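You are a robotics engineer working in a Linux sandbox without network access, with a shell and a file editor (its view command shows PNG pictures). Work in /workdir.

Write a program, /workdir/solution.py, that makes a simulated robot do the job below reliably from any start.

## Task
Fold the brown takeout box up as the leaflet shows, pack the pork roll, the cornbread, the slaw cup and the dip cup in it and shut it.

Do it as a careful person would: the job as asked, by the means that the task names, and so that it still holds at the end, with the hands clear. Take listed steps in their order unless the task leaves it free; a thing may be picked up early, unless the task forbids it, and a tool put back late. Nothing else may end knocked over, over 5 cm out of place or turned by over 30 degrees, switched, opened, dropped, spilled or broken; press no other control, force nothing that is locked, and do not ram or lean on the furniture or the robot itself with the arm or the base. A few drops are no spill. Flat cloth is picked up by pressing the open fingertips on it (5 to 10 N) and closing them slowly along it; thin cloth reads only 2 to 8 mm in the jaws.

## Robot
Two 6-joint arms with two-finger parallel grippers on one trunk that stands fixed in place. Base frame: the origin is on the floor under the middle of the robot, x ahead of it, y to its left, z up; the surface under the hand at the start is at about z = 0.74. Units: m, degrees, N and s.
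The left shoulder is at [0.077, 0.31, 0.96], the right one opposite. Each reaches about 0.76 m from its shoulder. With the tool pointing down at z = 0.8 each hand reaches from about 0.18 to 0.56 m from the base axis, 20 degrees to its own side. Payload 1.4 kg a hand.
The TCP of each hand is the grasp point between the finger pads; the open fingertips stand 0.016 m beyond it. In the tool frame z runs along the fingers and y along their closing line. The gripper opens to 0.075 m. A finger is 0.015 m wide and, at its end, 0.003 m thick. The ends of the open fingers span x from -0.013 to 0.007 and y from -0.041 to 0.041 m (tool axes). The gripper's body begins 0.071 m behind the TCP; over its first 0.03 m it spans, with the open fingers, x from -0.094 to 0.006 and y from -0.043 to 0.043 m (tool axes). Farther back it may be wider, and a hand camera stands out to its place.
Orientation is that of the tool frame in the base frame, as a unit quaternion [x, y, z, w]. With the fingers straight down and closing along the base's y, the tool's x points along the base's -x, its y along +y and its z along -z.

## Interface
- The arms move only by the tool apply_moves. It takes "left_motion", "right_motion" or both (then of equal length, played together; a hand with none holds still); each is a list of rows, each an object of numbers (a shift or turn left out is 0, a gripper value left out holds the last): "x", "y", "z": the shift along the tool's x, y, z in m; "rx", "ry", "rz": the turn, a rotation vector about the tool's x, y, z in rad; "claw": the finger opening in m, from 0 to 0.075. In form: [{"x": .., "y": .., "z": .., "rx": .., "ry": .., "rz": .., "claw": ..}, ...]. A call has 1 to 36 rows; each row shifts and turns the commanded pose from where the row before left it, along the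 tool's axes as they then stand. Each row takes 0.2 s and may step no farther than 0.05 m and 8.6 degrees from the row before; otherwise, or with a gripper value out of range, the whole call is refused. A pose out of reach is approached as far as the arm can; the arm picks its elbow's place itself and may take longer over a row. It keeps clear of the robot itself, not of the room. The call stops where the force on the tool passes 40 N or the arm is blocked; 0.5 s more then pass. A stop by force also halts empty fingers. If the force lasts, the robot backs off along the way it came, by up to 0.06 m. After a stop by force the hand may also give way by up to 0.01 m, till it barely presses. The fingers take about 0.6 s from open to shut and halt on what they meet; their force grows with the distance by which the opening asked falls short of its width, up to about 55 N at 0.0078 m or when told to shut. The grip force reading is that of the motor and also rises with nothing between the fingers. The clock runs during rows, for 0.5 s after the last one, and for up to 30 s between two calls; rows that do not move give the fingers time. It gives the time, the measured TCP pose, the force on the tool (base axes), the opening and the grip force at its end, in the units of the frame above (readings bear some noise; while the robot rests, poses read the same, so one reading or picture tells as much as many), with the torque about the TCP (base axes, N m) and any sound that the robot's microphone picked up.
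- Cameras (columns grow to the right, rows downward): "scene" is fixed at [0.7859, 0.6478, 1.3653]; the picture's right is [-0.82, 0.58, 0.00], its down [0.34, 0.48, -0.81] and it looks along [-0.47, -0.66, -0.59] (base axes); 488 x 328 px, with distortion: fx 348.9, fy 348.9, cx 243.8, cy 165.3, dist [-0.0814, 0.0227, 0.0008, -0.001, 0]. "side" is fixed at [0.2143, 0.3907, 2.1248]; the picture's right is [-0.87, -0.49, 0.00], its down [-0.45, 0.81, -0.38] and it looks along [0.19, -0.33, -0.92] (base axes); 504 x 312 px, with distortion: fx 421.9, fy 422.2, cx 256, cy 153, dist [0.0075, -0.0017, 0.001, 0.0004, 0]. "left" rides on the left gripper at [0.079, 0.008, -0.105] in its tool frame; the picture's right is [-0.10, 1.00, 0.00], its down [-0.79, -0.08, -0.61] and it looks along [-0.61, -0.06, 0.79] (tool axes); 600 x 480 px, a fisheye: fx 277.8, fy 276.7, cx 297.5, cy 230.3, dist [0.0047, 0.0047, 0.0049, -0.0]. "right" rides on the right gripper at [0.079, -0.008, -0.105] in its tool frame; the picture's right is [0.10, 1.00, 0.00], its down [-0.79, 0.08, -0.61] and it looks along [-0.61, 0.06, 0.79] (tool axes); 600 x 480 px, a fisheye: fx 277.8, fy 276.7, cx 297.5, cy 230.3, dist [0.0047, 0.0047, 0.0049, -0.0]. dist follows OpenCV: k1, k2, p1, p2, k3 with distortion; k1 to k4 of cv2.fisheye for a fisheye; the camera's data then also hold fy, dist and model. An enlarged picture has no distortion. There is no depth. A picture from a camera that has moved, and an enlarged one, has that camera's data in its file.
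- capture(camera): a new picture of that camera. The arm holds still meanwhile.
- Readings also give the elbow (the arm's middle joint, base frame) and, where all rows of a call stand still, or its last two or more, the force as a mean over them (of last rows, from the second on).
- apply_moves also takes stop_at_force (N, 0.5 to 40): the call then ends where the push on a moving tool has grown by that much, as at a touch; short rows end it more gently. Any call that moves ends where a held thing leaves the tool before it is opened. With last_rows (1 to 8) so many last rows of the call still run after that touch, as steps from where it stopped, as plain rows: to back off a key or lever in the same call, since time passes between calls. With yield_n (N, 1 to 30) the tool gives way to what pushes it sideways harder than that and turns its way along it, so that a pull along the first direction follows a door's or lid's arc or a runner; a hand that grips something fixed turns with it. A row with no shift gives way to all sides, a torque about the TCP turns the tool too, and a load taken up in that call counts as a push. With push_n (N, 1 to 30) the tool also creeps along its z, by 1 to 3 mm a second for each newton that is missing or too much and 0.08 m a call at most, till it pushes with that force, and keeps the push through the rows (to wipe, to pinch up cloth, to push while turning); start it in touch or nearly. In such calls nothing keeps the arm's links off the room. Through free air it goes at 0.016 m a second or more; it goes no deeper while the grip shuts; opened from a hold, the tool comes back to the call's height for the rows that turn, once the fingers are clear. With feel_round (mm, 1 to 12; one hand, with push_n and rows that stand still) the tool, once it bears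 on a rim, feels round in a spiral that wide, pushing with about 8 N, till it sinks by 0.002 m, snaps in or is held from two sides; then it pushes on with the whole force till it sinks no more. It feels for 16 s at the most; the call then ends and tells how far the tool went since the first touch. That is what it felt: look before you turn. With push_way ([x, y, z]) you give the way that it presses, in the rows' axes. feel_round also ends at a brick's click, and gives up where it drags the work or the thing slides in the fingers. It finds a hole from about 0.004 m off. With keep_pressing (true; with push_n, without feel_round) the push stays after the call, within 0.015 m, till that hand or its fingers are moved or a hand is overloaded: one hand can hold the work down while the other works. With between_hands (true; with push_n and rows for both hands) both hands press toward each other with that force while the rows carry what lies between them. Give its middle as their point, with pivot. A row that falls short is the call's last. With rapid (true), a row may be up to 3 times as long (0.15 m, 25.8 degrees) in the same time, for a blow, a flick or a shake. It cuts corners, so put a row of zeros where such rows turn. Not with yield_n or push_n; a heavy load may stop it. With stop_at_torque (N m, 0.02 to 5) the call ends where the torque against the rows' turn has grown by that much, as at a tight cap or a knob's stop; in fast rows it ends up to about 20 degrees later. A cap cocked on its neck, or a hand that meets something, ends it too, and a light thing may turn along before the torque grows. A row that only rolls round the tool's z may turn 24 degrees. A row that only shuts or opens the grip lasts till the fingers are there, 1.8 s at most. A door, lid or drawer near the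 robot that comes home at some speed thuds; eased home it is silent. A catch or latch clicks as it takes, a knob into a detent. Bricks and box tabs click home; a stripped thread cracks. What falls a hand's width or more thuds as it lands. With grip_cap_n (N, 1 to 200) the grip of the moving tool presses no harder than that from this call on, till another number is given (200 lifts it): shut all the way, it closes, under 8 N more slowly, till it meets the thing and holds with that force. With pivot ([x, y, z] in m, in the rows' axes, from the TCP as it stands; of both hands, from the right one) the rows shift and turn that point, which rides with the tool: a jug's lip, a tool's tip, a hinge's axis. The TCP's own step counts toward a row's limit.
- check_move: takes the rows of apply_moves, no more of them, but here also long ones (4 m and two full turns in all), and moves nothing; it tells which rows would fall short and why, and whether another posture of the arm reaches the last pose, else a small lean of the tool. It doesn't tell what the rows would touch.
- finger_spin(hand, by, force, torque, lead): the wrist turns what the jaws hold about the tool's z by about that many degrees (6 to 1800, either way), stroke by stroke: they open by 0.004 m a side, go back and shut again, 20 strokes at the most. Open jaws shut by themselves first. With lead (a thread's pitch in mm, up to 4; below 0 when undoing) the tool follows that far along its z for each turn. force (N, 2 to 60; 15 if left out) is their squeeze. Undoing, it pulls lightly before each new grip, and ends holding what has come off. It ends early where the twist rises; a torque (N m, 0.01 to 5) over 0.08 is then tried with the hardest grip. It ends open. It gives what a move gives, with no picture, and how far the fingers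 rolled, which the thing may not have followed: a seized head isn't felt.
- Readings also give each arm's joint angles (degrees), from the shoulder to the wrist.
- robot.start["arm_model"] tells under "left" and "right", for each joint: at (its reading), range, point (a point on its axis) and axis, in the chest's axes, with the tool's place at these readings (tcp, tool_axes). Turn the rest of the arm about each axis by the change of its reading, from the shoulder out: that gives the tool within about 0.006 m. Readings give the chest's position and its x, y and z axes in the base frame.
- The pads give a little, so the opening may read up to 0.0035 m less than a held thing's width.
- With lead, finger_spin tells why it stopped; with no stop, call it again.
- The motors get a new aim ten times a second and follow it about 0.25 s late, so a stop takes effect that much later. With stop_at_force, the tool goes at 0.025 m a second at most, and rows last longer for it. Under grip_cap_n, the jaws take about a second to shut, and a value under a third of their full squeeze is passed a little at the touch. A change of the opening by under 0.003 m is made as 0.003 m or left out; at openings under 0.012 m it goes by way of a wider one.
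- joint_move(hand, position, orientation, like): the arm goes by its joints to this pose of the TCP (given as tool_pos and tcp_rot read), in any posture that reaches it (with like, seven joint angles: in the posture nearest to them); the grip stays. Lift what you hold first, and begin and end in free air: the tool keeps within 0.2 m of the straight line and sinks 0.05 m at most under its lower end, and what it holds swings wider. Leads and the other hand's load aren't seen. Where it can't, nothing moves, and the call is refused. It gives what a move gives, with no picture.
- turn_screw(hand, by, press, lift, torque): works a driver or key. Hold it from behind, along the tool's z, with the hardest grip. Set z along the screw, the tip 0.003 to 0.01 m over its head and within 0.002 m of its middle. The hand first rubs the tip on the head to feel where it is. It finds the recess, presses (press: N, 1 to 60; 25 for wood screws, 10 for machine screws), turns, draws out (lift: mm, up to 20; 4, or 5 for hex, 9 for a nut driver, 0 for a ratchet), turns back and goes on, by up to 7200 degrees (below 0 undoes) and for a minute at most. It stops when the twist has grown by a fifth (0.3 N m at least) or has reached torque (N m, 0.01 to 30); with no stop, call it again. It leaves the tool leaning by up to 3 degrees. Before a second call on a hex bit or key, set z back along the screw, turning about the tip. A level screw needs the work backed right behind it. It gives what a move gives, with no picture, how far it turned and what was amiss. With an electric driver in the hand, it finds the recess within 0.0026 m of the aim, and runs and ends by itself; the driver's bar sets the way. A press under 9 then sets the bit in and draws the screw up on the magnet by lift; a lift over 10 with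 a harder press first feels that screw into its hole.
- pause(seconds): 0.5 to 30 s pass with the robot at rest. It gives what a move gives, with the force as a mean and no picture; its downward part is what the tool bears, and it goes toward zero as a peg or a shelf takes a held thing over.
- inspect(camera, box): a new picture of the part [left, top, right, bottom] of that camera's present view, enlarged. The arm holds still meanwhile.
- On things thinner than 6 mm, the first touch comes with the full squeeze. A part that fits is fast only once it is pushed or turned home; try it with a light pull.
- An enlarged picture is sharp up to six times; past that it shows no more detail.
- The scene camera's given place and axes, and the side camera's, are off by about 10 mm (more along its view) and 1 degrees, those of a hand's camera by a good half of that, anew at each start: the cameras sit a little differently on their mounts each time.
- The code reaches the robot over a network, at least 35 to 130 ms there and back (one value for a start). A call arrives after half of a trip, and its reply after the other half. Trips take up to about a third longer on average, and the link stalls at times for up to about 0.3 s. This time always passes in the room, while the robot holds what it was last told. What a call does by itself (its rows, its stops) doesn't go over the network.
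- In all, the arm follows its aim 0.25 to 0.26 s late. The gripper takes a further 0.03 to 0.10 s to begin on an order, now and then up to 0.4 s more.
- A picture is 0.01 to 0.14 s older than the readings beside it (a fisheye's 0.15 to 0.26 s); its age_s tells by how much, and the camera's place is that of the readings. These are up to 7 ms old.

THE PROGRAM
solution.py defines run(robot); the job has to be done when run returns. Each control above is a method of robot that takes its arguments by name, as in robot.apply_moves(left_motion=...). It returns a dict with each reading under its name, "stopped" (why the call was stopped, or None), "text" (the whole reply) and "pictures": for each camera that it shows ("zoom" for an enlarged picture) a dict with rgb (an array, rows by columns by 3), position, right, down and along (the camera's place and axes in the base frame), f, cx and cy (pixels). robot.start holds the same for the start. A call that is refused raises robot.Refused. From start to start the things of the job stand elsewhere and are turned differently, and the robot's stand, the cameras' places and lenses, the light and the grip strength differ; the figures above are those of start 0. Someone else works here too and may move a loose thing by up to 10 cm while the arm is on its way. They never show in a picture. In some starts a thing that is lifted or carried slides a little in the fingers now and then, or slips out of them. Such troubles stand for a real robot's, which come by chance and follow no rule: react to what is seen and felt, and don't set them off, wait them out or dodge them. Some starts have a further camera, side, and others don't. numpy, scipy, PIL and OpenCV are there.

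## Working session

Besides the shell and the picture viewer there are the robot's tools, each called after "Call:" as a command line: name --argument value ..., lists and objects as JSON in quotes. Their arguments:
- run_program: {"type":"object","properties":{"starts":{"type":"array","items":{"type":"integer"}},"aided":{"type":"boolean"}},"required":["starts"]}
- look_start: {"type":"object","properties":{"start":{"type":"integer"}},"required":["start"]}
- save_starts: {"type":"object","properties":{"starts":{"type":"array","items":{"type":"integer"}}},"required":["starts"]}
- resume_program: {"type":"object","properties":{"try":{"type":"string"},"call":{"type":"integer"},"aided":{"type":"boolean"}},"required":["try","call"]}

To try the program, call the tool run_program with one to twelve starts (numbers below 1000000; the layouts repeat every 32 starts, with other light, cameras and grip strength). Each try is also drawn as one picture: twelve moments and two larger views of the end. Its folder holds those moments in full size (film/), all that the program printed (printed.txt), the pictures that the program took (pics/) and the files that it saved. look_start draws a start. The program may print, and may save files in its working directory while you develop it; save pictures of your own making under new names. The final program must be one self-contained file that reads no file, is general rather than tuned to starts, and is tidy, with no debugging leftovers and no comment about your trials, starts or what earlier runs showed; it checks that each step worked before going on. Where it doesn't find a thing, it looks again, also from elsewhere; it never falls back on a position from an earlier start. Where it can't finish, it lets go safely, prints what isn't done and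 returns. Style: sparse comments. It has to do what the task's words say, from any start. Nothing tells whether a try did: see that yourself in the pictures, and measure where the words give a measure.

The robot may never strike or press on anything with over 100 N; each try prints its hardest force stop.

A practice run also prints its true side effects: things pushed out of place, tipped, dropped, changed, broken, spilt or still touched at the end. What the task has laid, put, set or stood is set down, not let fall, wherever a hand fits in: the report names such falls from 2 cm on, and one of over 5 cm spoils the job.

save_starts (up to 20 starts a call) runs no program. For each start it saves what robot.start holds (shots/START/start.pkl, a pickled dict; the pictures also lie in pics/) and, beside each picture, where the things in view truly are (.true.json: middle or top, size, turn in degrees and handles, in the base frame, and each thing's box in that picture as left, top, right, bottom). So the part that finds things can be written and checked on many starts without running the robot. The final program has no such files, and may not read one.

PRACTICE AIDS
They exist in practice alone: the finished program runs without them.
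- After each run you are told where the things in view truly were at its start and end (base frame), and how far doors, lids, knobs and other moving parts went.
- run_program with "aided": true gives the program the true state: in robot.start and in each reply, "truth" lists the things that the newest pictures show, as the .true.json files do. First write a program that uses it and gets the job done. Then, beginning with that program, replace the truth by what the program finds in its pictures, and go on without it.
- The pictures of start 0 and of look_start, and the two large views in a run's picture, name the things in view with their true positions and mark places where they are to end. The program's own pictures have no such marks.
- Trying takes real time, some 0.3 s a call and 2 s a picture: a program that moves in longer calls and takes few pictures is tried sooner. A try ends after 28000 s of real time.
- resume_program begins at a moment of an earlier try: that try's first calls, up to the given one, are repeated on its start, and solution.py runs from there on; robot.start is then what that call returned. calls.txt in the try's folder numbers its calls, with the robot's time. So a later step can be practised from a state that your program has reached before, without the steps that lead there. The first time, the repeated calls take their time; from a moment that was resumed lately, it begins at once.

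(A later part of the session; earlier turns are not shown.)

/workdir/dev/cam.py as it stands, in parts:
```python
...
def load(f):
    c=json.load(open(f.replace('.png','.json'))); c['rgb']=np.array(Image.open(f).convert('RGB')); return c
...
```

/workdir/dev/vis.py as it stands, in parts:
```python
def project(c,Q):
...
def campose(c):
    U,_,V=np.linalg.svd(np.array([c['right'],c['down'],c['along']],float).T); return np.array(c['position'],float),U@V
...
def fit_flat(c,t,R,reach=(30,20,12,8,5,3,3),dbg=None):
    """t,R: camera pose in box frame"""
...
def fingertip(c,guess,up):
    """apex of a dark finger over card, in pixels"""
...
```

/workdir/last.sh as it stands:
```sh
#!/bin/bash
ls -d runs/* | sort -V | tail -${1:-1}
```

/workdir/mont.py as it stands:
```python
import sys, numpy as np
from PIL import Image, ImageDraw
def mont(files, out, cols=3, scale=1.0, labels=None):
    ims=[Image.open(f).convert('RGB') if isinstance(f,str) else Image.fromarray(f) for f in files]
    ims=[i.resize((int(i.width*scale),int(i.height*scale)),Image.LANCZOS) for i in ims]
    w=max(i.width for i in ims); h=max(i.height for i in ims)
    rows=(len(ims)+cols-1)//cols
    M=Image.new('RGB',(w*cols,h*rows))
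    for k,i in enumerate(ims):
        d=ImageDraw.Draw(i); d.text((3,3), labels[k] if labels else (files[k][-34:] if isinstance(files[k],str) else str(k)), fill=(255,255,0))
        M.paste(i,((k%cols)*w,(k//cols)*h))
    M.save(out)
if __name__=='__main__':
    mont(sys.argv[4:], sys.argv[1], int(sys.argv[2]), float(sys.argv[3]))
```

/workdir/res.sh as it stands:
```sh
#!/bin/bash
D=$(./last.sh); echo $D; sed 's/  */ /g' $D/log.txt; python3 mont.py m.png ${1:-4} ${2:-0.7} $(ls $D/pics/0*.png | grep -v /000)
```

View /workdir/m.png

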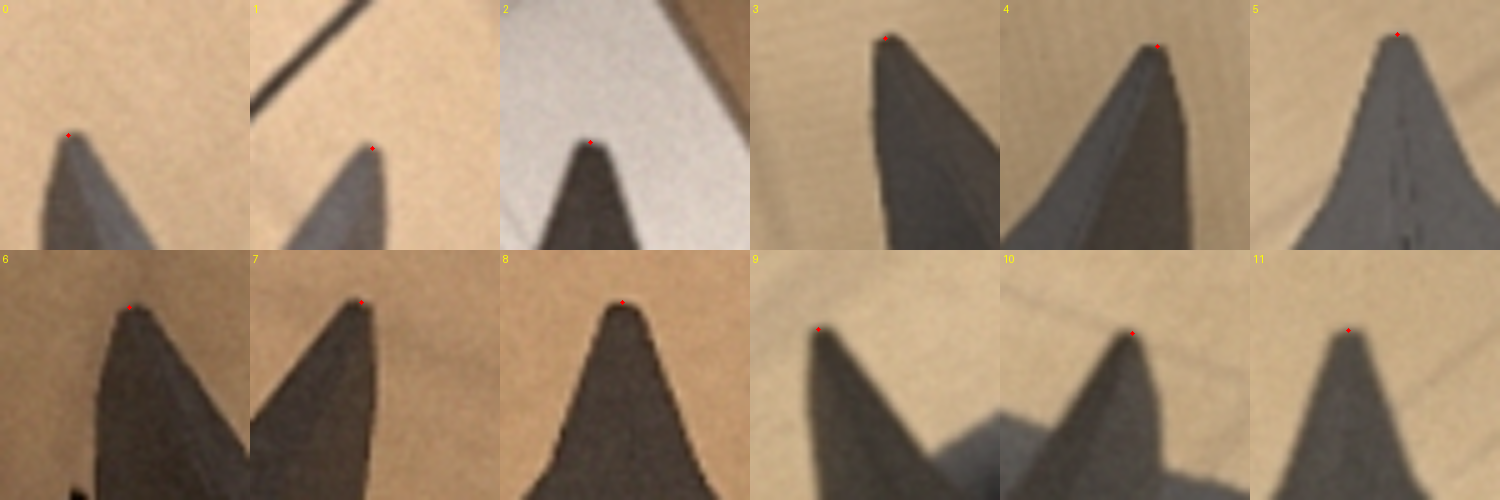

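```bash
cd /workdir; cat > dev/core.py <<'E'
import time
import cv2
import numpy as np
from scipy.optimize import least_squares
from scipy.spatial.transform import Rotation as Rot

TABLE = 0.74
CARD = 0.003
UP = np.array([0.0, 0.0, 1.0])
TIP = np.array([0.0, 0.0, 0.016])
WRIST = np.array([0.0447, 0.0, 0.182])
UPPER, FORE, HAND = 0.264, 0.2522, 0.074
SIDE = {'left': 1, 'right': -1}


def vec(*v):
    return np.array(v, float)


def unit(v):
    v = np.asarray(v, float)
    return v / np.linalg.norm(v)


def expm(v):
    return cv2.Rodrigues(np.asarray(v, float))[0]


def logm(R):
    return Rot.from_matrix(R).as_rotvec()


def rx(a):
    c, s = np.cos(np.radians(a)), np.sin(np.radians(a))
    return np.array([[1, 0, 0], [0, c, -s], [0, s, c]])


def ry(a):
    c, s = np.cos(np.radians(a)), np.sin(np.radians(a))
    return np.array([[c, 0, s], [0, 1, 0], [-s, 0, c]])


def rz(a):
    c, s = np.cos(np.radians(a)), np.sin(np.radians(a))
    return np.array([[c, -s, 0], [s, c, 0], [0, 0, 1]])


def hor(az):
    return rz(az)[:, 0]


def lean(az, tilt):
    """Direction that is tilted from straight down toward the azimuth."""
    return hor(az) * np.sin(np.radians(tilt)) - UP * np.cos(np.radians(tilt))


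def frame(z, x):
    """Tool axes from the fingers' direction and the camera's side."""
    z = unit(z)
    x = unit(x - z * (z @ x))
    return np.stack([x, np.cross(z, x), z], 1)


def azimuth(v):
    return np.degrees(np.arctan2(v[1], v[0]))


def wrap(a):
    return (a + 180) % 360 - 180


def shoulder(name):
    return vec(0.06, 0.3 * SIDE[name], 0.96)


def ik(name, tip, R):
    """Joint angles for a fingertip pose, and the reach left over."""
    w = tip - R @ WRIST - shoulder(name)
    a = azimuth(w)
    L = rz(-a) @ R
    yaw = np.degrees(np.arcsin(np.clip(L[1, 2], -1, 1)))
    pitch = np.arctan2(L[0, 2], L[2, 2]) % (2 * np.pi)
    r = np.hypot(w[0], w[1]) - 0.02 - HAND * np.sin(pitch)
    h = w[2] - HAND * np.cos(pitch)
    d = np.hypot(r, h)
    el = np.arccos(np.clip((d * d - UPPER ** 2 - FORE ** 2) / (2 * UPPER * FORE), -1, 1))
    sh = np.arctan2(r, h) - np.arctan2(FORE * np.sin(el), UPPER + FORE * np.cos(el))
    sh, el, pitch = np.degrees([sh, el, pitch])
    M = (ry(pitch) @ rx(-yaw)).T @ L
    return vec(a, sh, el + 13.76, pitch - sh - el - 13.76, yaw, azimuth(M[:, 0])), UPPER + FORE - d


def links(name, q):
    """Shoulder, elbow, wrist joints and fingertip, and the tool's axes."""
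    A = rz(q[0])
    pts = [shoulder(name) + A[:, 0] * 0.02]
    for length, angle in ((UPPER, q[1]), (FORE, q[1] + q[2] - 13.76), (HAND, q[1] + q[2] + q[3])):
        pts.append(pts[-1] + A @ ry(angle)[:, 2] * length)
    R = A @ ry(q[1] + q[2] + q[3]) @ rx(-q[4]) @ rz(q[5])
    return pts + [pts[-1] + R @ WRIST], R


def fk(name, q):
    pts, R = links(name, q)
    return pts[-1], R
E
cat > dev/cal.py <<'E'
CAL_SIGMA = np.array([1, 1.5, 2, 4, 3, 3] + [0.012] * 3 + [0.008] * 3 + [0.008, 0.008, 0.012] + [0.02] * 3 + [0.002, 0.001, 0.002] + [1.5, 1.5, 3, 3])


class Arm:
    def __init__(self, robot, name):
        self.robot, self.name = robot, name
        self.cal = np.zeros(len(CAL_SIGMA))
        self.read(robot.start)
        self.cmd = self.raw
        self.claw = self.width
        p, R = campose(robot.start['pictures'][name])
        self.mount = self.raw[1].T @ (p - self.raw[0]), self.raw[1].T @ R
        self.views, self.tips = [], []

    def read(self, r):
        n = self.name
        if n + '_tool_pos' in r:
            R = Rot.from_quat(r[n + '_tcp_rot']).as_matrix()
            self.raw = np.array(r[n + '_tool_pos']) + R @ TIP, R
            self.force = np.array(r[n + '_wrist_force'])
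            self.width = r[n + '_gripper_width']
            self.last = r

    def offsets(self, q, cal):
        pts, R = links(self.name, q)
        mass = pts[4] - R @ vec(0.04, 0, 0.13)
        out = hor(q[0])
        arm = [(mass - p) @ out for p in pts[:3]] + [(mass - pts[3]) @ np.cross(UP, out)]
        return cal[:6] + np.r_[0, cal[21:25] * arm / 0.3, 0]

    def from_joints(self, q, cal):
        p, R = fk(self.name, q + self.offsets(q, cal))
        B, s = expm(cal[9:12]), shoulder(self.name)
        return s + B @ (p + R @ cal[18:21] - s) + cal[6:9], B @ R

    def true(self, pose):
        return self.from_joints(ik(self.name, *pose)[0], self.cal)

    def reading(self, tip, R):
        cal = self.cal
        B, s = expm(cal[9:12]), shoulder(self.name)
        R = B.T @ R
        q = ik(self.name, s + B.T @ (tip - cal[6:9] - s) - R @ cal[18:21], R)[0]
        return fk(self.name, q - self.offsets(q - cal[:6], cal))

    def lens(self, cal):
        p, R = self.mount
        return p + R @ cal[12:15] - cal[18:21], R @ expm(cal[15:18])

    def joints_of(self, pic):
        p, R = campose(pic)
        R = R @ self.mount[1].T
        return ik(self.name, p - R @ self.mount[0], R)[0]

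    def camera(self, q, cal=None):
        cal = self.cal if cal is None else cal
        p, R = self.from_joints(q, cal)
        cp, cR = self.lens(cal)
        return p + R @ cp, R @ cR

    def tip_pixel(self, pic, y, cal, back=0.0):
        cp, cR = self.lens(cal)
        return project(pic, (vec(0, y, -back) - cp) @ cR)

    @property
    def pos(self):
        return self.true(self.raw)[0]

    @property
    def aim(self):
        return self.true(self.cmd)

    def rows(self, way, step, turn):
        rows = []
        p, R = self.cmd
        for tip, R1 in way:
            p1, R1 = self.reading(np.asarray(tip, float), R1)
            p0, R0, rv = p, R, logm(R.T @ R1)
            n = max(1, int(np.ceil(max(np.linalg.norm(p1 - p0) / step, np.degrees(np.linalg.norm(rv)) / turn))))
            for i in range(1, n + 1):
                pn, Rn = p0 + (p1 - p0) * i / n, R0 @ expm(rv * i / n)
                d = R.T @ (pn - Rn @ TIP - p + R @ TIP)
                rows.append(dict(zip(('x', 'y', 'z', 'rx', 'ry', 'rz'), map(float, np.r_[d, rv / n]))))
                p, R = pn, Rn
        return rows, (p, R)

    def path(self, way, step=0.03, turn=7.5, claw=None, hold=0, **kw):
        rows, end = self.rows(way, step, turn)
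        rows += [{} for _ in range(hold)]
        if claw is not None:
            rows[0]['claw'] = self.claw = float(claw)
        self.short = False
        for i in range(0, len(rows), 36):
            r = self.robot.apply_moves(**{self.name + '_motion': rows[i:i + 36]}, **kw)
            self.read(r)
            if notes(r): log('NOTE', self.name, notes(r))
            self.short = bool(r['stopped']) or 'out of reach' in r['text']
            if self.short:
                self.cmd = self.raw
                return False
        self.cmd = end
        return True

    def go(self, tip, R=None, **kw):
        return self.path([(tip, self.aim[1] if R is None else R)], **kw)

    def by(self, d, **kw):
        return self.go(self.aim[0] + d, **kw)

    def settle(self, tip, R=None, n=3, tol=0.001):
        for _ in range(n):
            p, Rn = self.true(self.raw)
            e = np.asarray(tip) - p
            w = np.zeros(3) if R is None else logm(R @ Rn.T)
            if np.linalg.norm(e) < tol and np.linalg.norm(w) < 0.012:
                break
            p, Rc = self.aim
            self.go(p + 0.9 * e, expm(0.9 * w) @ Rc)


class Box:
    def __init__(self, x, y, yaw):
        self.set(x, y, yaw)

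    def set(self, x, y, yaw):
        self.c, self.yaw, self.R = vec(x, y, TABLE), yaw, rz(yaw)

    def w(self, *p):
        return self.c + self.R @ np.array(p, float).ravel()

    def b(self, p):
        return (p - self.c) @ self.R


def take_view(arm, box, dbg=None):
    pic = arm.robot.capture(camera=arm.name)['pictures'][arm.name]
    q = arm.joints_of(pic)
    p, R = arm.camera(q)
    t, Rc, n, rms = fit_flat(pic, box.b(p), box.R.T @ R, dbg=dbg)
    if n >= 70:
        arm.views.append((q, t, Rc))
    if arm.width > 0.07:
        for y in (arm.width / 2 + 0.0013, -arm.width / 2 - 0.0013):
            g = arm.tip_pixel(pic, y, arm.cal)
            uv = fingertip(pic, g, g - arm.tip_pixel(pic, y, arm.cal, 0.01))
            if uv is not None:
                arm.tips.append((y, uv))
    arm.pic = {k: v for k, v in pic.items() if k != 'rgb'}
    return n


def calibrate(arms, box):
    n = len(CAL_SIGMA)
    start = vec(*box.c[:2], box.yaw)

    def residuals(x):
        b = Box(*(start + x[:3] * [0.02, 0.02, 3]))
        out = [x]
        for i, arm in enumerate(arms):
            cal = x[3 + i * n:3 + (i + 1) * n] * CAL_SIGMA
            tip = -arm.mount[0] @ arm.mount[1]
            for q, t, Rc in arm.views:
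                p, R = arm.camera(q, cal)
                out += [(p + R @ tip - b.w(t + Rc @ tip)) / 0.0008, logm(R @ (b.R @ Rc).T) / 0.004]
            for s in (1, -1):
                seen = [(y, *uv) for y, uv in arm.tips if y * s > 0]
                if seen:
                    y, u, v = np.median(seen, 0)
                    out.append((arm.tip_pixel(arm.pic, y, cal) - [u, v]) / 0.3)
        return np.concatenate(out)

    x = least_squares(residuals, np.r_[0, 0, 0, np.concatenate([a.cal / CAL_SIGMA for a in arms])], max_nfev=6).x
    fit = least_squares(residuals, x, loss='soft_l1', f_scale=2, max_nfev=8)
    box.set(*(start + fit.x[:3] * [0.02, 0.02, 3]))
    for i, arm in enumerate(arms):
        arm.cal = fit.x[3 + i * n:3 + (i + 1) * n] * CAL_SIGMA
    return np.sqrt(np.mean(fit.fun[len(x):] ** 2))
E
cat > dev/dbg.py <<'E'
import pickle
np.set_printoptions(suppress=True,linewidth=200,precision=1)
LOG=open('log.txt','w')
def log(*a): print(*a,file=LOG,flush=True)
def notes(r): return ' | '.join(l for l in r['text'].split('\n') if not l.startswith(('t:','left_','right_','left joints','right joints','chest')))[:260]
SHORT={'back wall':'bw','right back ear':'rbe','right side':'rs','left back ear':'lbe','lid':'lid','left side':'ls','right lid wing':'rw','front wall':'fw','left lid wing':'lw','right front ear':'rfe','wall top':'top','inner wall':'iw','left front ear':'lfe','lid flap':'flap'}
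def truth(r):
    o={}
    for t in r.get('truth',[]):
        if t['name']=='brown takeout box': o['box']=t
        elif 'now' in t: o[SHORT[t['name'][18:]]]=t['now']
    return o
def tstr(r):
    o=truth(r); b=o.pop('box',None)
    return (f"[{b['centre'][0]*1000:.0f} {b['centre'][1]*1000:.0f} {b['centre'][2]*1000:.0f} {b['yaw']:.0f} t{b['tilt']}] " if b else '')+' '.join(f'{k}={v:.0f}' for k,v in sorted(o.items()) if abs(v)>0.6)
def save_state(arms,box,name,extra=None):
    pickle.dump(dict(arms={a.name:{k:v for k,v in a.__dict__.items() if k not in('robot','last')} for a in arms},box=(*box.c[:2],box.yaw),extra=extra),open(name+'.pkl','wb'))
def load_state(robot,f):
    d=pickle.load(open(f,'rb')); arms=[]
    for n in ('left','right'):
        a=Arm.__new__(Arm); a.__dict__.update(d['arms'][n]); a.robot=robot; a.last=robot.start; arms.append(a)
    return arms[0],arms[1],Box(*d['box'])
E
cat > mk.sh <<'E'
#!/bin/bash
cat dev/core.py dev/dbg.py dev/vis.py dev/cal.py - > solution.py
E
chmod +x mk.sh; ./mk.sh <<'E'
def feasible(side,t,R):
    q,m=ik(side,t,R)
    cam=t+R@np.array([0.079,0,-0.121])
    return m>0.02 and abs(q[3])<78 and abs(q[5])<100 and abs(q[4])<60 and cam[0]>0.22 and cam[2]>0.79
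def park(a):
    a.go(vec(0.25,0.36*SIDE[a.name],0.95),frame(lean(0,10),hor(180)))
def run(robot):
    L,R=Arm(robot,'left'),Arm(robot,'right'); tb=truth(robot.start)['box']; B=Box(*tb['centre'][:2],tb['yaw']); rng=np.random.default_rng(0)
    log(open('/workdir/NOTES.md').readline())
    park(L); park(R)
    for a in (R,L):
        k=0; h=a.name
        while k<8:
            t=B.w(rng.uniform(-0.06,0.12),rng.uniform(-0.16,0.2),rng.uniform(0.05,0.14))
            az=azimuth(t-shoulder(h))
            Rr=frame(lean(az+rng.uniform(-90,90),rng.uniform(0,40)),hor(az+180+rng.uniform(-90,90)))
            if not feasible(h,t,Rr): continue
            if k==0: a.go([t[0],t[1],0.93],Rr)
            a.go(t,Rr,hold=1); take_view(a,B); k+=1
        a.go([*a.pos[:2],0.93]); park(a)
    t0=time.time(); log('rms',calibrate([L,R],B),B.c*1000,B.yaw,time.time()-t0)
    for a in (L,R): log(len(a.views),len(a.tips),a.cal/CAL_SIGMA)
    robot.capture(camera='scene')
    save_state([L,R],B,'cal')
E
```

```text
(no output)
```

Call:
run_program --starts '[9]' --aided true

```text
start 9: the program ran to its end; ended at 75 s after 41 calls; force stops 0; side effects: none; picture: runs/012_start9/film.png
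truly, at the start (base frame, m): brown takeout box middle [0.449, 0.086, 0.741], turned -177.0 degrees; pork roll middle [0.354, 0.489, 0.759], turned -103.0 degrees; brown takeout box inside top [0.449, 0.084, 0.743], turned -177.0 degrees; cornbread middle [0.329, 0.351, 0.757], turned -164.0 degrees; slaw cup middle [0.585, 0.473, 0.76], turned -68.0 degrees; dip cup middle [0.425, 0.362, 0.756], turned 15.0 degrees; brown takeout box right back ear middle [0.328, -0.038, 0.741], turned to 0.0 degrees (shut 90.0, open 0.0); brown takeout box right side middle [0.321, 0.079, 0.741], turned to 0.0 degrees (shut 90.0, open 0.0); brown takeout box right lid wing middle [0.344, -0.155, 0.741], turned to 0.0 degrees (shut 90.0, open 0.0); brown takeout box back wall middle [0.455, -0.032, 0.741], turned to -0.0 degrees (shut 90.0, open 0.0); brown takeout box right front ear middle [0.315, 0.196, 0.741], turned to -0.0 degrees (shut 90.0, open 0.0); brown takeout box lid middle [0.462, -0.145, 0.741], turned to 0.0 degrees (shut 90.0, open 0.0); brown takeout box inner wall middle [0.44, 0.263, 0.741], turned to -0.0 degrees (shut 90.0, open 0.0); brown takeout box wall top middle [0.441, 0.234, 0.741], turned to -0.0 degrees (shut 90.0, open 0.0); brown takeout box front wall middle [0.443, 0.204, 0.741], turned to -0.0 degrees (shut 90.0, open 0.0); brown takeout box left back ear middle [0.583, -0.025, 0.741], turned to 0.0 degrees (shut 90.0, open 0.0)
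truly, at the end (base frame, m): brown takeout box middle [0.449, 0.086, 0.741], turned -177.0 degrees; pork roll middle [0.354, 0.489, 0.759], turned -103.0 degrees; brown takeout box inside top [0.449, 0.084, 0.743], turned -177.0 degrees; cornbread middle [0.329, 0.351, 0.757], turned -164.0 degrees; slaw cup middle [0.585, 0.473, 0.76], turned -68.0 degrees; dip cup middle [0.425, 0.362, 0.756], turned 15.0 degrees; brown takeout box right front ear middle [0.315, 0.196, 0.741], turned to -0.0 degrees (shut 90.0, open 0.0); brown takeout box inner wall middle [0.44, 0.263, 0.741], turned to -0.0 degrees (shut 90.0, open 0.0); brown takeout box right lid wing middle [0.344, -0.155, 0.741], turned to 0.0 degrees (shut 90.0, open 0.0); brown takeout box wall top middle [0.441, 0.234, 0.741], turned to -0.0 degrees (shut 90.0, open 0.0); brown takeout box lid flap middle [0.467, -0.253, 0.741], turned to 0.0 degrees (shut 90.0, open 0.0); brown takeout box front wall middle [0.443, 0.204, 0.741], turned to -0.0 degrees (shut 90.0, open 0.0); brown takeout box right side middle [0.321, 0.079, 0.741], turned to 0.0 degrees (shut 90.0, open 0.0); brown takeout box lid middle [0.462, -0.145, 0.741], turned to 0.0 degrees (shut 90.0, open 0.0); brown takeout box right back ear middle [0.328, -0.038, 0.741], turned to 0.0 degrees (shut 90.0, open 0.0); brown takeout box left front ear middle [0.571, 0.21, 0.741], turned to -0.0 degrees (shut 90.0, open 0.0)
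truly, parts that move: brown takeout box right back ear turns from 90 (shut) to 0 (open) degrees: 0 at the start, 0 to 0 on the way, 0 at the end; brown takeout box right side turns from 90 (shut) to 0 (open) degrees: 0 at the start, 0 to 0 on the way, 0 at the end; brown takeout box right lid wing turns from 90 (shut) to 0 (open) degrees: 0 at the start, 0 to 0 on the way, 0 at the end; brown takeout box back wall turns from 90 (shut) to 0 (open) degrees: -0 at the start, -0 to -0 on the way, -0 at the end; brown takeout box right front ear turns from 90 (shut) to 0 (open) degrees: -0 at the start, -0 to -0 on the way, -0 at the end; brown takeout box lid turns from 90 (shut) to 0 (open) degrees: 0 at the start, 0 to 0 on the way, 0 at the end; brown takeout box inner wall turns from 90 (shut) to 0 (open) degrees: -0 at the start, -0 to -0 on the way, -0 at the end; brown takeout box wall top turns from 90 (shut) to 0 (open) degrees: -0 at the start, -0 to -0 on the way, -0 at the end
```

```bash
cd /workdir; ./res.sh; tail -2 $(./last.sh)/calls.txt
```

```text
runs/012_start9
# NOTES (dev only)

rms 0.7366372745736929 [449.4 84.6 740. ] -176.67120890940046 7.699789524078369
8 15 [ 0.4 -0.4 0. -0. -0.1 0.5 0.2 -0.4 -0.1 0.2 -1.1 0.2 -0.3 0.7 -0.4 -0.1 -0.1 0.7 2.1 0. 0.4 0.2 0.8 0.4 -0.4]
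8 13 [-0.2 0. -0.7 -0.1 0. -2.3 -0.2 0.4 -0. 0.3 -1.6 -0.1 0.5 -0.3 -1. 0.5 0.2 0.6 1.7 -0.2 0.6 0.4 0.7 0.2 -0.9]
40 67.2 s apply_moves
41 75.0 s capture
```

```bash
cd /workdir
./mk.sh <<'E'
def run(robot):
    L,R,B=load_state(robot,'/workdir/runs/012_start9/cal.pkl')
    def show(tag,a):
        log(tag,'tip',B.b(a.pos)*1000,'lag',(a.aim[0]-a.pos)@B.R*1000,'rot',np.degrees(logm(a.aim[1]@a.true(a.raw)[1].T))@B.R,'F',a.force@B.R,'w',a.width,a.last[a.name+'_finger_force'],tstr(a.last))
    a=R; y=0.03
    def ori(phi): return B.R@ry(-phi)@frame(-UP,vec(0,1,0))
    def at(A,phi,w): return B.w(A+ry(-phi)@vec(w/2+0.0015,0,0))
    A=vec(0.088,y,0.003); w=0.072
    a.go(at(A+[0,0,0.06],-2.5,w),ori(-2.5),claw=w); a.go(at(A+[0,0,0.012],-2.5,w)); a.settle(at(A+[0,0,0.012],-2.5,w),ori(-2.5)); show('above',a)
    robot.capture(camera='right')
    for i in range(5): a.by([0,0,-0.006]); show('down',a)
    robot.capture(camera='right')
    p0,R0=a.aim; piv=p0+B.R@ry(2.5)@vec(-w/2,0,0)
    for w in (0.068,0.064,0.060):
        a.by([0,0,0],claw=w,hold=2); show('close',a)
    robot.capture(camera='right')
    for phi in range(4,41,4):
        Q=B.R@ry(-phi)@B.R.T
        if phi%8==0: w-=0.003
        a.go(piv+Q@(p0-piv),Q@R0,claw=w); show(f'roll{phi}',a)
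        if phi%20==0: robot.capture(camera='right')
    robot.inspect(camera='scene',box=[140,110,260,220])
E
```

```text
(no output)
```

Call:
resume_program --try "012_start9" --call 41 --aided true

```text
start 9: the program ran to its end; ended at 101 s after 29 calls; force stops 0; side effects: takeout is still touched; picture: runs/013_start9/film.png
truly, at the start (base frame, m): brown takeout box middle [0.449, 0.086, 0.741], turned -177.0 degrees; pork roll middle [0.354, 0.489, 0.759], turned -103.0 degrees; brown takeout box inside top [0.449, 0.084, 0.743], turned -177.0 degrees; cornbread middle [0.329, 0.351, 0.757], turned -164.0 degrees; slaw cup middle [0.585, 0.473, 0.76], turned -68.0 degrees; dip cup middle [0.425, 0.362, 0.756], turned 15.0 degrees; brown takeout box right back ear middle [0.328, -0.038, 0.741], turned to 0.0 degrees (shut 90.0, open 0.0); brown takeout box right side middle [0.321, 0.079, 0.741], turned to 0.0 degrees (shut 90.0, open 0.0); brown takeout box right lid wing middle [0.344, -0.155, 0.741], turned to 0.0 degrees (shut 90.0, open 0.0); brown takeout box back wall middle [0.455, -0.032, 0.741], turned to -0.0 degrees (shut 90.0, open 0.0); brown takeout box right front ear middle [0.315, 0.196, 0.741], turned to -0.0 degrees (shut 90.0, open 0.0); brown takeout box lid middle [0.462, -0.145, 0.741], turned to 0.0 degrees (shut 90.0, open 0.0); brown takeout box inner wall middle [0.44, 0.263, 0.741], turned to -0.0 degrees (shut 90.0, open 0.0); brown takeout box wall top middle [0.441, 0.234, 0.741], turned to -0.0 degrees (shut 90.0, open 0.0); brown takeout box front wall middle [0.443, 0.204, 0.741], turned to -0.0 degrees (shut 90.0, open 0.0); brown takeout box left back ear middle [0.583, -0.025, 0.741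], turned to 0.0 degrees (shut 90.0, open 0.0)
truly, at the end (base frame, m): brown takeout box middle [0.44, 0.083, 0.741], turned -176.0 degrees; pork roll middle [0.354, 0.489, 0.759], turned -103.0 degrees; brown takeout box inside top [0.44, 0.081, 0.743], turned -176.0 degrees; cornbread middle [0.329, 0.351, 0.757], turned -164.0 degrees; slaw cup middle [0.585, 0.473, 0.76], turned -68.0 degrees; dip cup middle [0.425, 0.362, 0.756], turned 15.0 degrees; brown takeout box right side middle [0.312, 0.075, 0.742], turned to 1.3 degrees (shut 90.0, open 0.0); brown takeout box right back ear middle [0.319, -0.043, 0.742], turned to 0.1 degrees (shut 90.0, open 0.0); brown takeout box back wall middle [0.447, -0.035, 0.741], turned to 0.1 degrees (shut 90.0, open 0.0); brown takeout box right front ear middle [0.305, 0.192, 0.742], turned to -0.0 degrees (shut 90.0, open 0.0); brown takeout box front wall middle [0.433, 0.201, 0.742], turned to 0.0 degrees (shut 90.0, open 0.0); brown takeout box right lid wing middle [0.337, -0.159, 0.742], turned to 0.0 degrees (shut 90.0, open 0.0); brown takeout box wall top middle [0.431, 0.23, 0.742], turned to 0.0 degrees (shut 90.0, open 0.0); brown takeout box lid middle [0.454, -0.148, 0.742], turned to -0.1 degrees (shut 90.0, open 0.0); brown takeout box inner wall middle [0.429, 0.26, 0.742], turned to 0.0 degrees (shut 90.0, open 0.0); brown takeout box left side middle [0.568, 0.091, 0.742], turned to -0.0 degrees (shut 90.0, open 0.0)
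truly, parts that move: brown takeout box right back ear turns from 90 (shut) to 0 (open) degrees: 0 at the start, 0 to 0.1 on the way, 0.1 at the end; brown takeout box right side turns from 90 (shut) to 0 (open) degrees: 0 at the start, 0 to 2.2 on the way, 1.3 at the end; brown takeout box right lid wing turns from 90 (shut) to 0 (open) degrees: 0 at the start, 0 to 0 on the way, 0 at the end; brown takeout box back wall turns from 90 (shut) to 0 (open) degrees: -0 at the start, -0 to 0.1 on the way, 0.1 at the end; brown takeout box right front ear turns from 90 (shut) to 0 (open) degrees: -0 at the start, -0 to -0 on the way, -0 at the end; brown takeout box lid turns from 90 (shut) to 0 (open) degrees: 0 at the start, -0.1 to 0 on the way, -0.1 at the end; brown takeout box inner wall turns from 90 (shut) to 0 (open) degrees: -0 at the start, -0 to -0 on the way, 0 at the end; brown takeout box wall top turns from 90 (shut) to 0 (open) degrees: -0 at the start, -0 to -0 on the way, 0 at the end
```

```bash
cd /workdir; ./res.sh 3 0.9
```

```text
runs/013_start9
above tip [126.4 31.5 11.4] lag [ 4.6 0. -3.8] rot [ 0.4 -0.9 0.8] F [5.1 6.3 1.2] w 0.072 0.1 [449 86 741 -177 t0] 
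down tip [127.3 32.1 6.6] lag [ 3.8 -0.4 -5.1] rot [ 0.2 -0.6 0.8] F [2.4 2.5 2.3] w 0.072 0.0 [449 86 741 -177 t0] 
down tip [126.1 30.5 2. ] lag [ 5.1 1.4 -6.6] rot [ 0.6 -0.9 0.8] F [0.9 0.6 0.7] w 0.072 0.0 [449 86 741 -177 t0] 
down tip [126.3 30.2 1. ] lag [ 5.1 1.9 -11.8] rot [ 0.6 -0.9 0.8] F [0.4 1.1 5. ] w 0.072 0.0 [449 86 741 -177 t0] 
down tip [126.3 30.3 0.7] lag [ 5.2 2. -17.6] rot [ 0.6 -1. 0.8] F [1.1 1. 5.9] w 0.072 0.1 [449 86 741 -177 t0] 
down tip [126.3 30.1 0.3] lag [ 5.4 2.3 -23.4] rot [ 0.7 -1. 0.8] F [-0.1 -0.5 9.3] w 0.072 0.0 [449 86 741 -177 t0] 
close tip [125.9 30.2 0.3] lag [ 5.9 2.5 -23.5] rot [ 0.6 -1.1 0.8] F [2. 3.2 8. ] w 0.068 0.7 [448 86 741 -177 t0] 
close tip [125.8 29.9 0.3] lag [ 6.1 3. -23.7] rot [ 0.6 -1.3 0.7] F [2.1 2.8 9.3] w 0.0643 0.7 [447 86 741 -177 t0] 
close tip [126.1 29.8 0.3] lag [ 6. 3.3 -23.8] rot [ 0.6 -1.4 0.6] F [2.2 2.8 8.3] w 0.0605 0.9 [448 86 741 -177 t0] 
roll4 tip [125. 31.3 1.5] lag [ 6.8 1.3 -22.2] rot [-0.6 -2.8 0.7] F [4.1 5. 7.8] w 0.0605 1.4 [448 86 741 -177 t0] rs=2
roll8 tip [125.5 30.7 3.9] lag [ 6.2 2. -22.1] rot [-0. -2.4 0.5] F [3.9 3.3 7.4] w 0.0573 0.0 [448 86 741 -177 t0] rs=1
roll12 tip [125.7 30.8 6.1] lag [ 5.6 1.8 -21.8] rot [-0.2 -1.9 0.4] F [4.1 4.4 6.5] w 0.0573 0.2 [449 86 741 -177 t0] rs=1
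roll16 tip [125. 30.6 8.1] lag [ 5.8 2. -21.3] rot [-0.1 -2. 0.3] F [5.7 7.1 6.9] w 0.0542 0.1 [448 86 741 -177 t0] rs=1
roll20 tip [125.1 30.9 10.4] lag [ 5. 1.7 -21.2] rot [-0.2 -1.9 0.3] F [6.3 7.1 7.3] w 0.0542 0.1 [448 86 741 -177 t0] rs=1
roll24 tip [123.4 30.5 12. ] lag [ 6.3 2.5 -20.4] rot [ 0.5 -2.6 0.6] F [-2.8 -3.7 7.2] w 0.051 0.0 [447 86 741 -177 t0] rs=1
NOTE right right hand out of reach, approached as far as the arm can: row 1 (row 1: joint 4 at its end (1 is at the shoulder); short by 0.01 m and 4.0 degrees)
roll28 tip [123.4 30.5 12. ] lag [0. 0. 0.] rot [0. 0. 0.] F [-2.2 -2.6 6.8] w 0.051 0.0 [447 86 741 -177 t0] rs=1
NOTE right right hand out of reach, approached as far as the arm can: row 1 (row 1: joint 4 at its end (1 is at the shoulder); short by 0.007 m and 3.0 degrees)
roll32 tip [123.6 31.3 11.5] lag [0. 0. 0.] rot [0. 0. 0.] F [-5.3 -6.5 9.7] w 0.0477 0.0 [446 86 741 -177 t0] rs=1
NOTE right right hand out of reach, approached as far as the arm can: row 1 (row 1: joint 4 at its end (1 is at the shoulder); short by 0.009 m and 4.0 degrees)
roll36 tip [124.8 32.2 12. ] lag [0. 0. 0.] rot [0. 0. 0.] F [-5.4 -5.8 9.6] w 0.0479 0.0 [446 86 741 -177 t0] rs=1
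NOTE right right hand out of reach, approached as far as the arm can: row 1 (row 1: joint 4 at its end (1 is at the shoulder); short by 0.006 m and 3.0 degrees)
roll40 tip [129.7 36.4 12.2] lag [0. 0. 0.] rot [0. 0. 0.] F [-4.1 -4.2 11.4] w 0.0447 0.1 [440 83 741 -176 t0] rs=1
```

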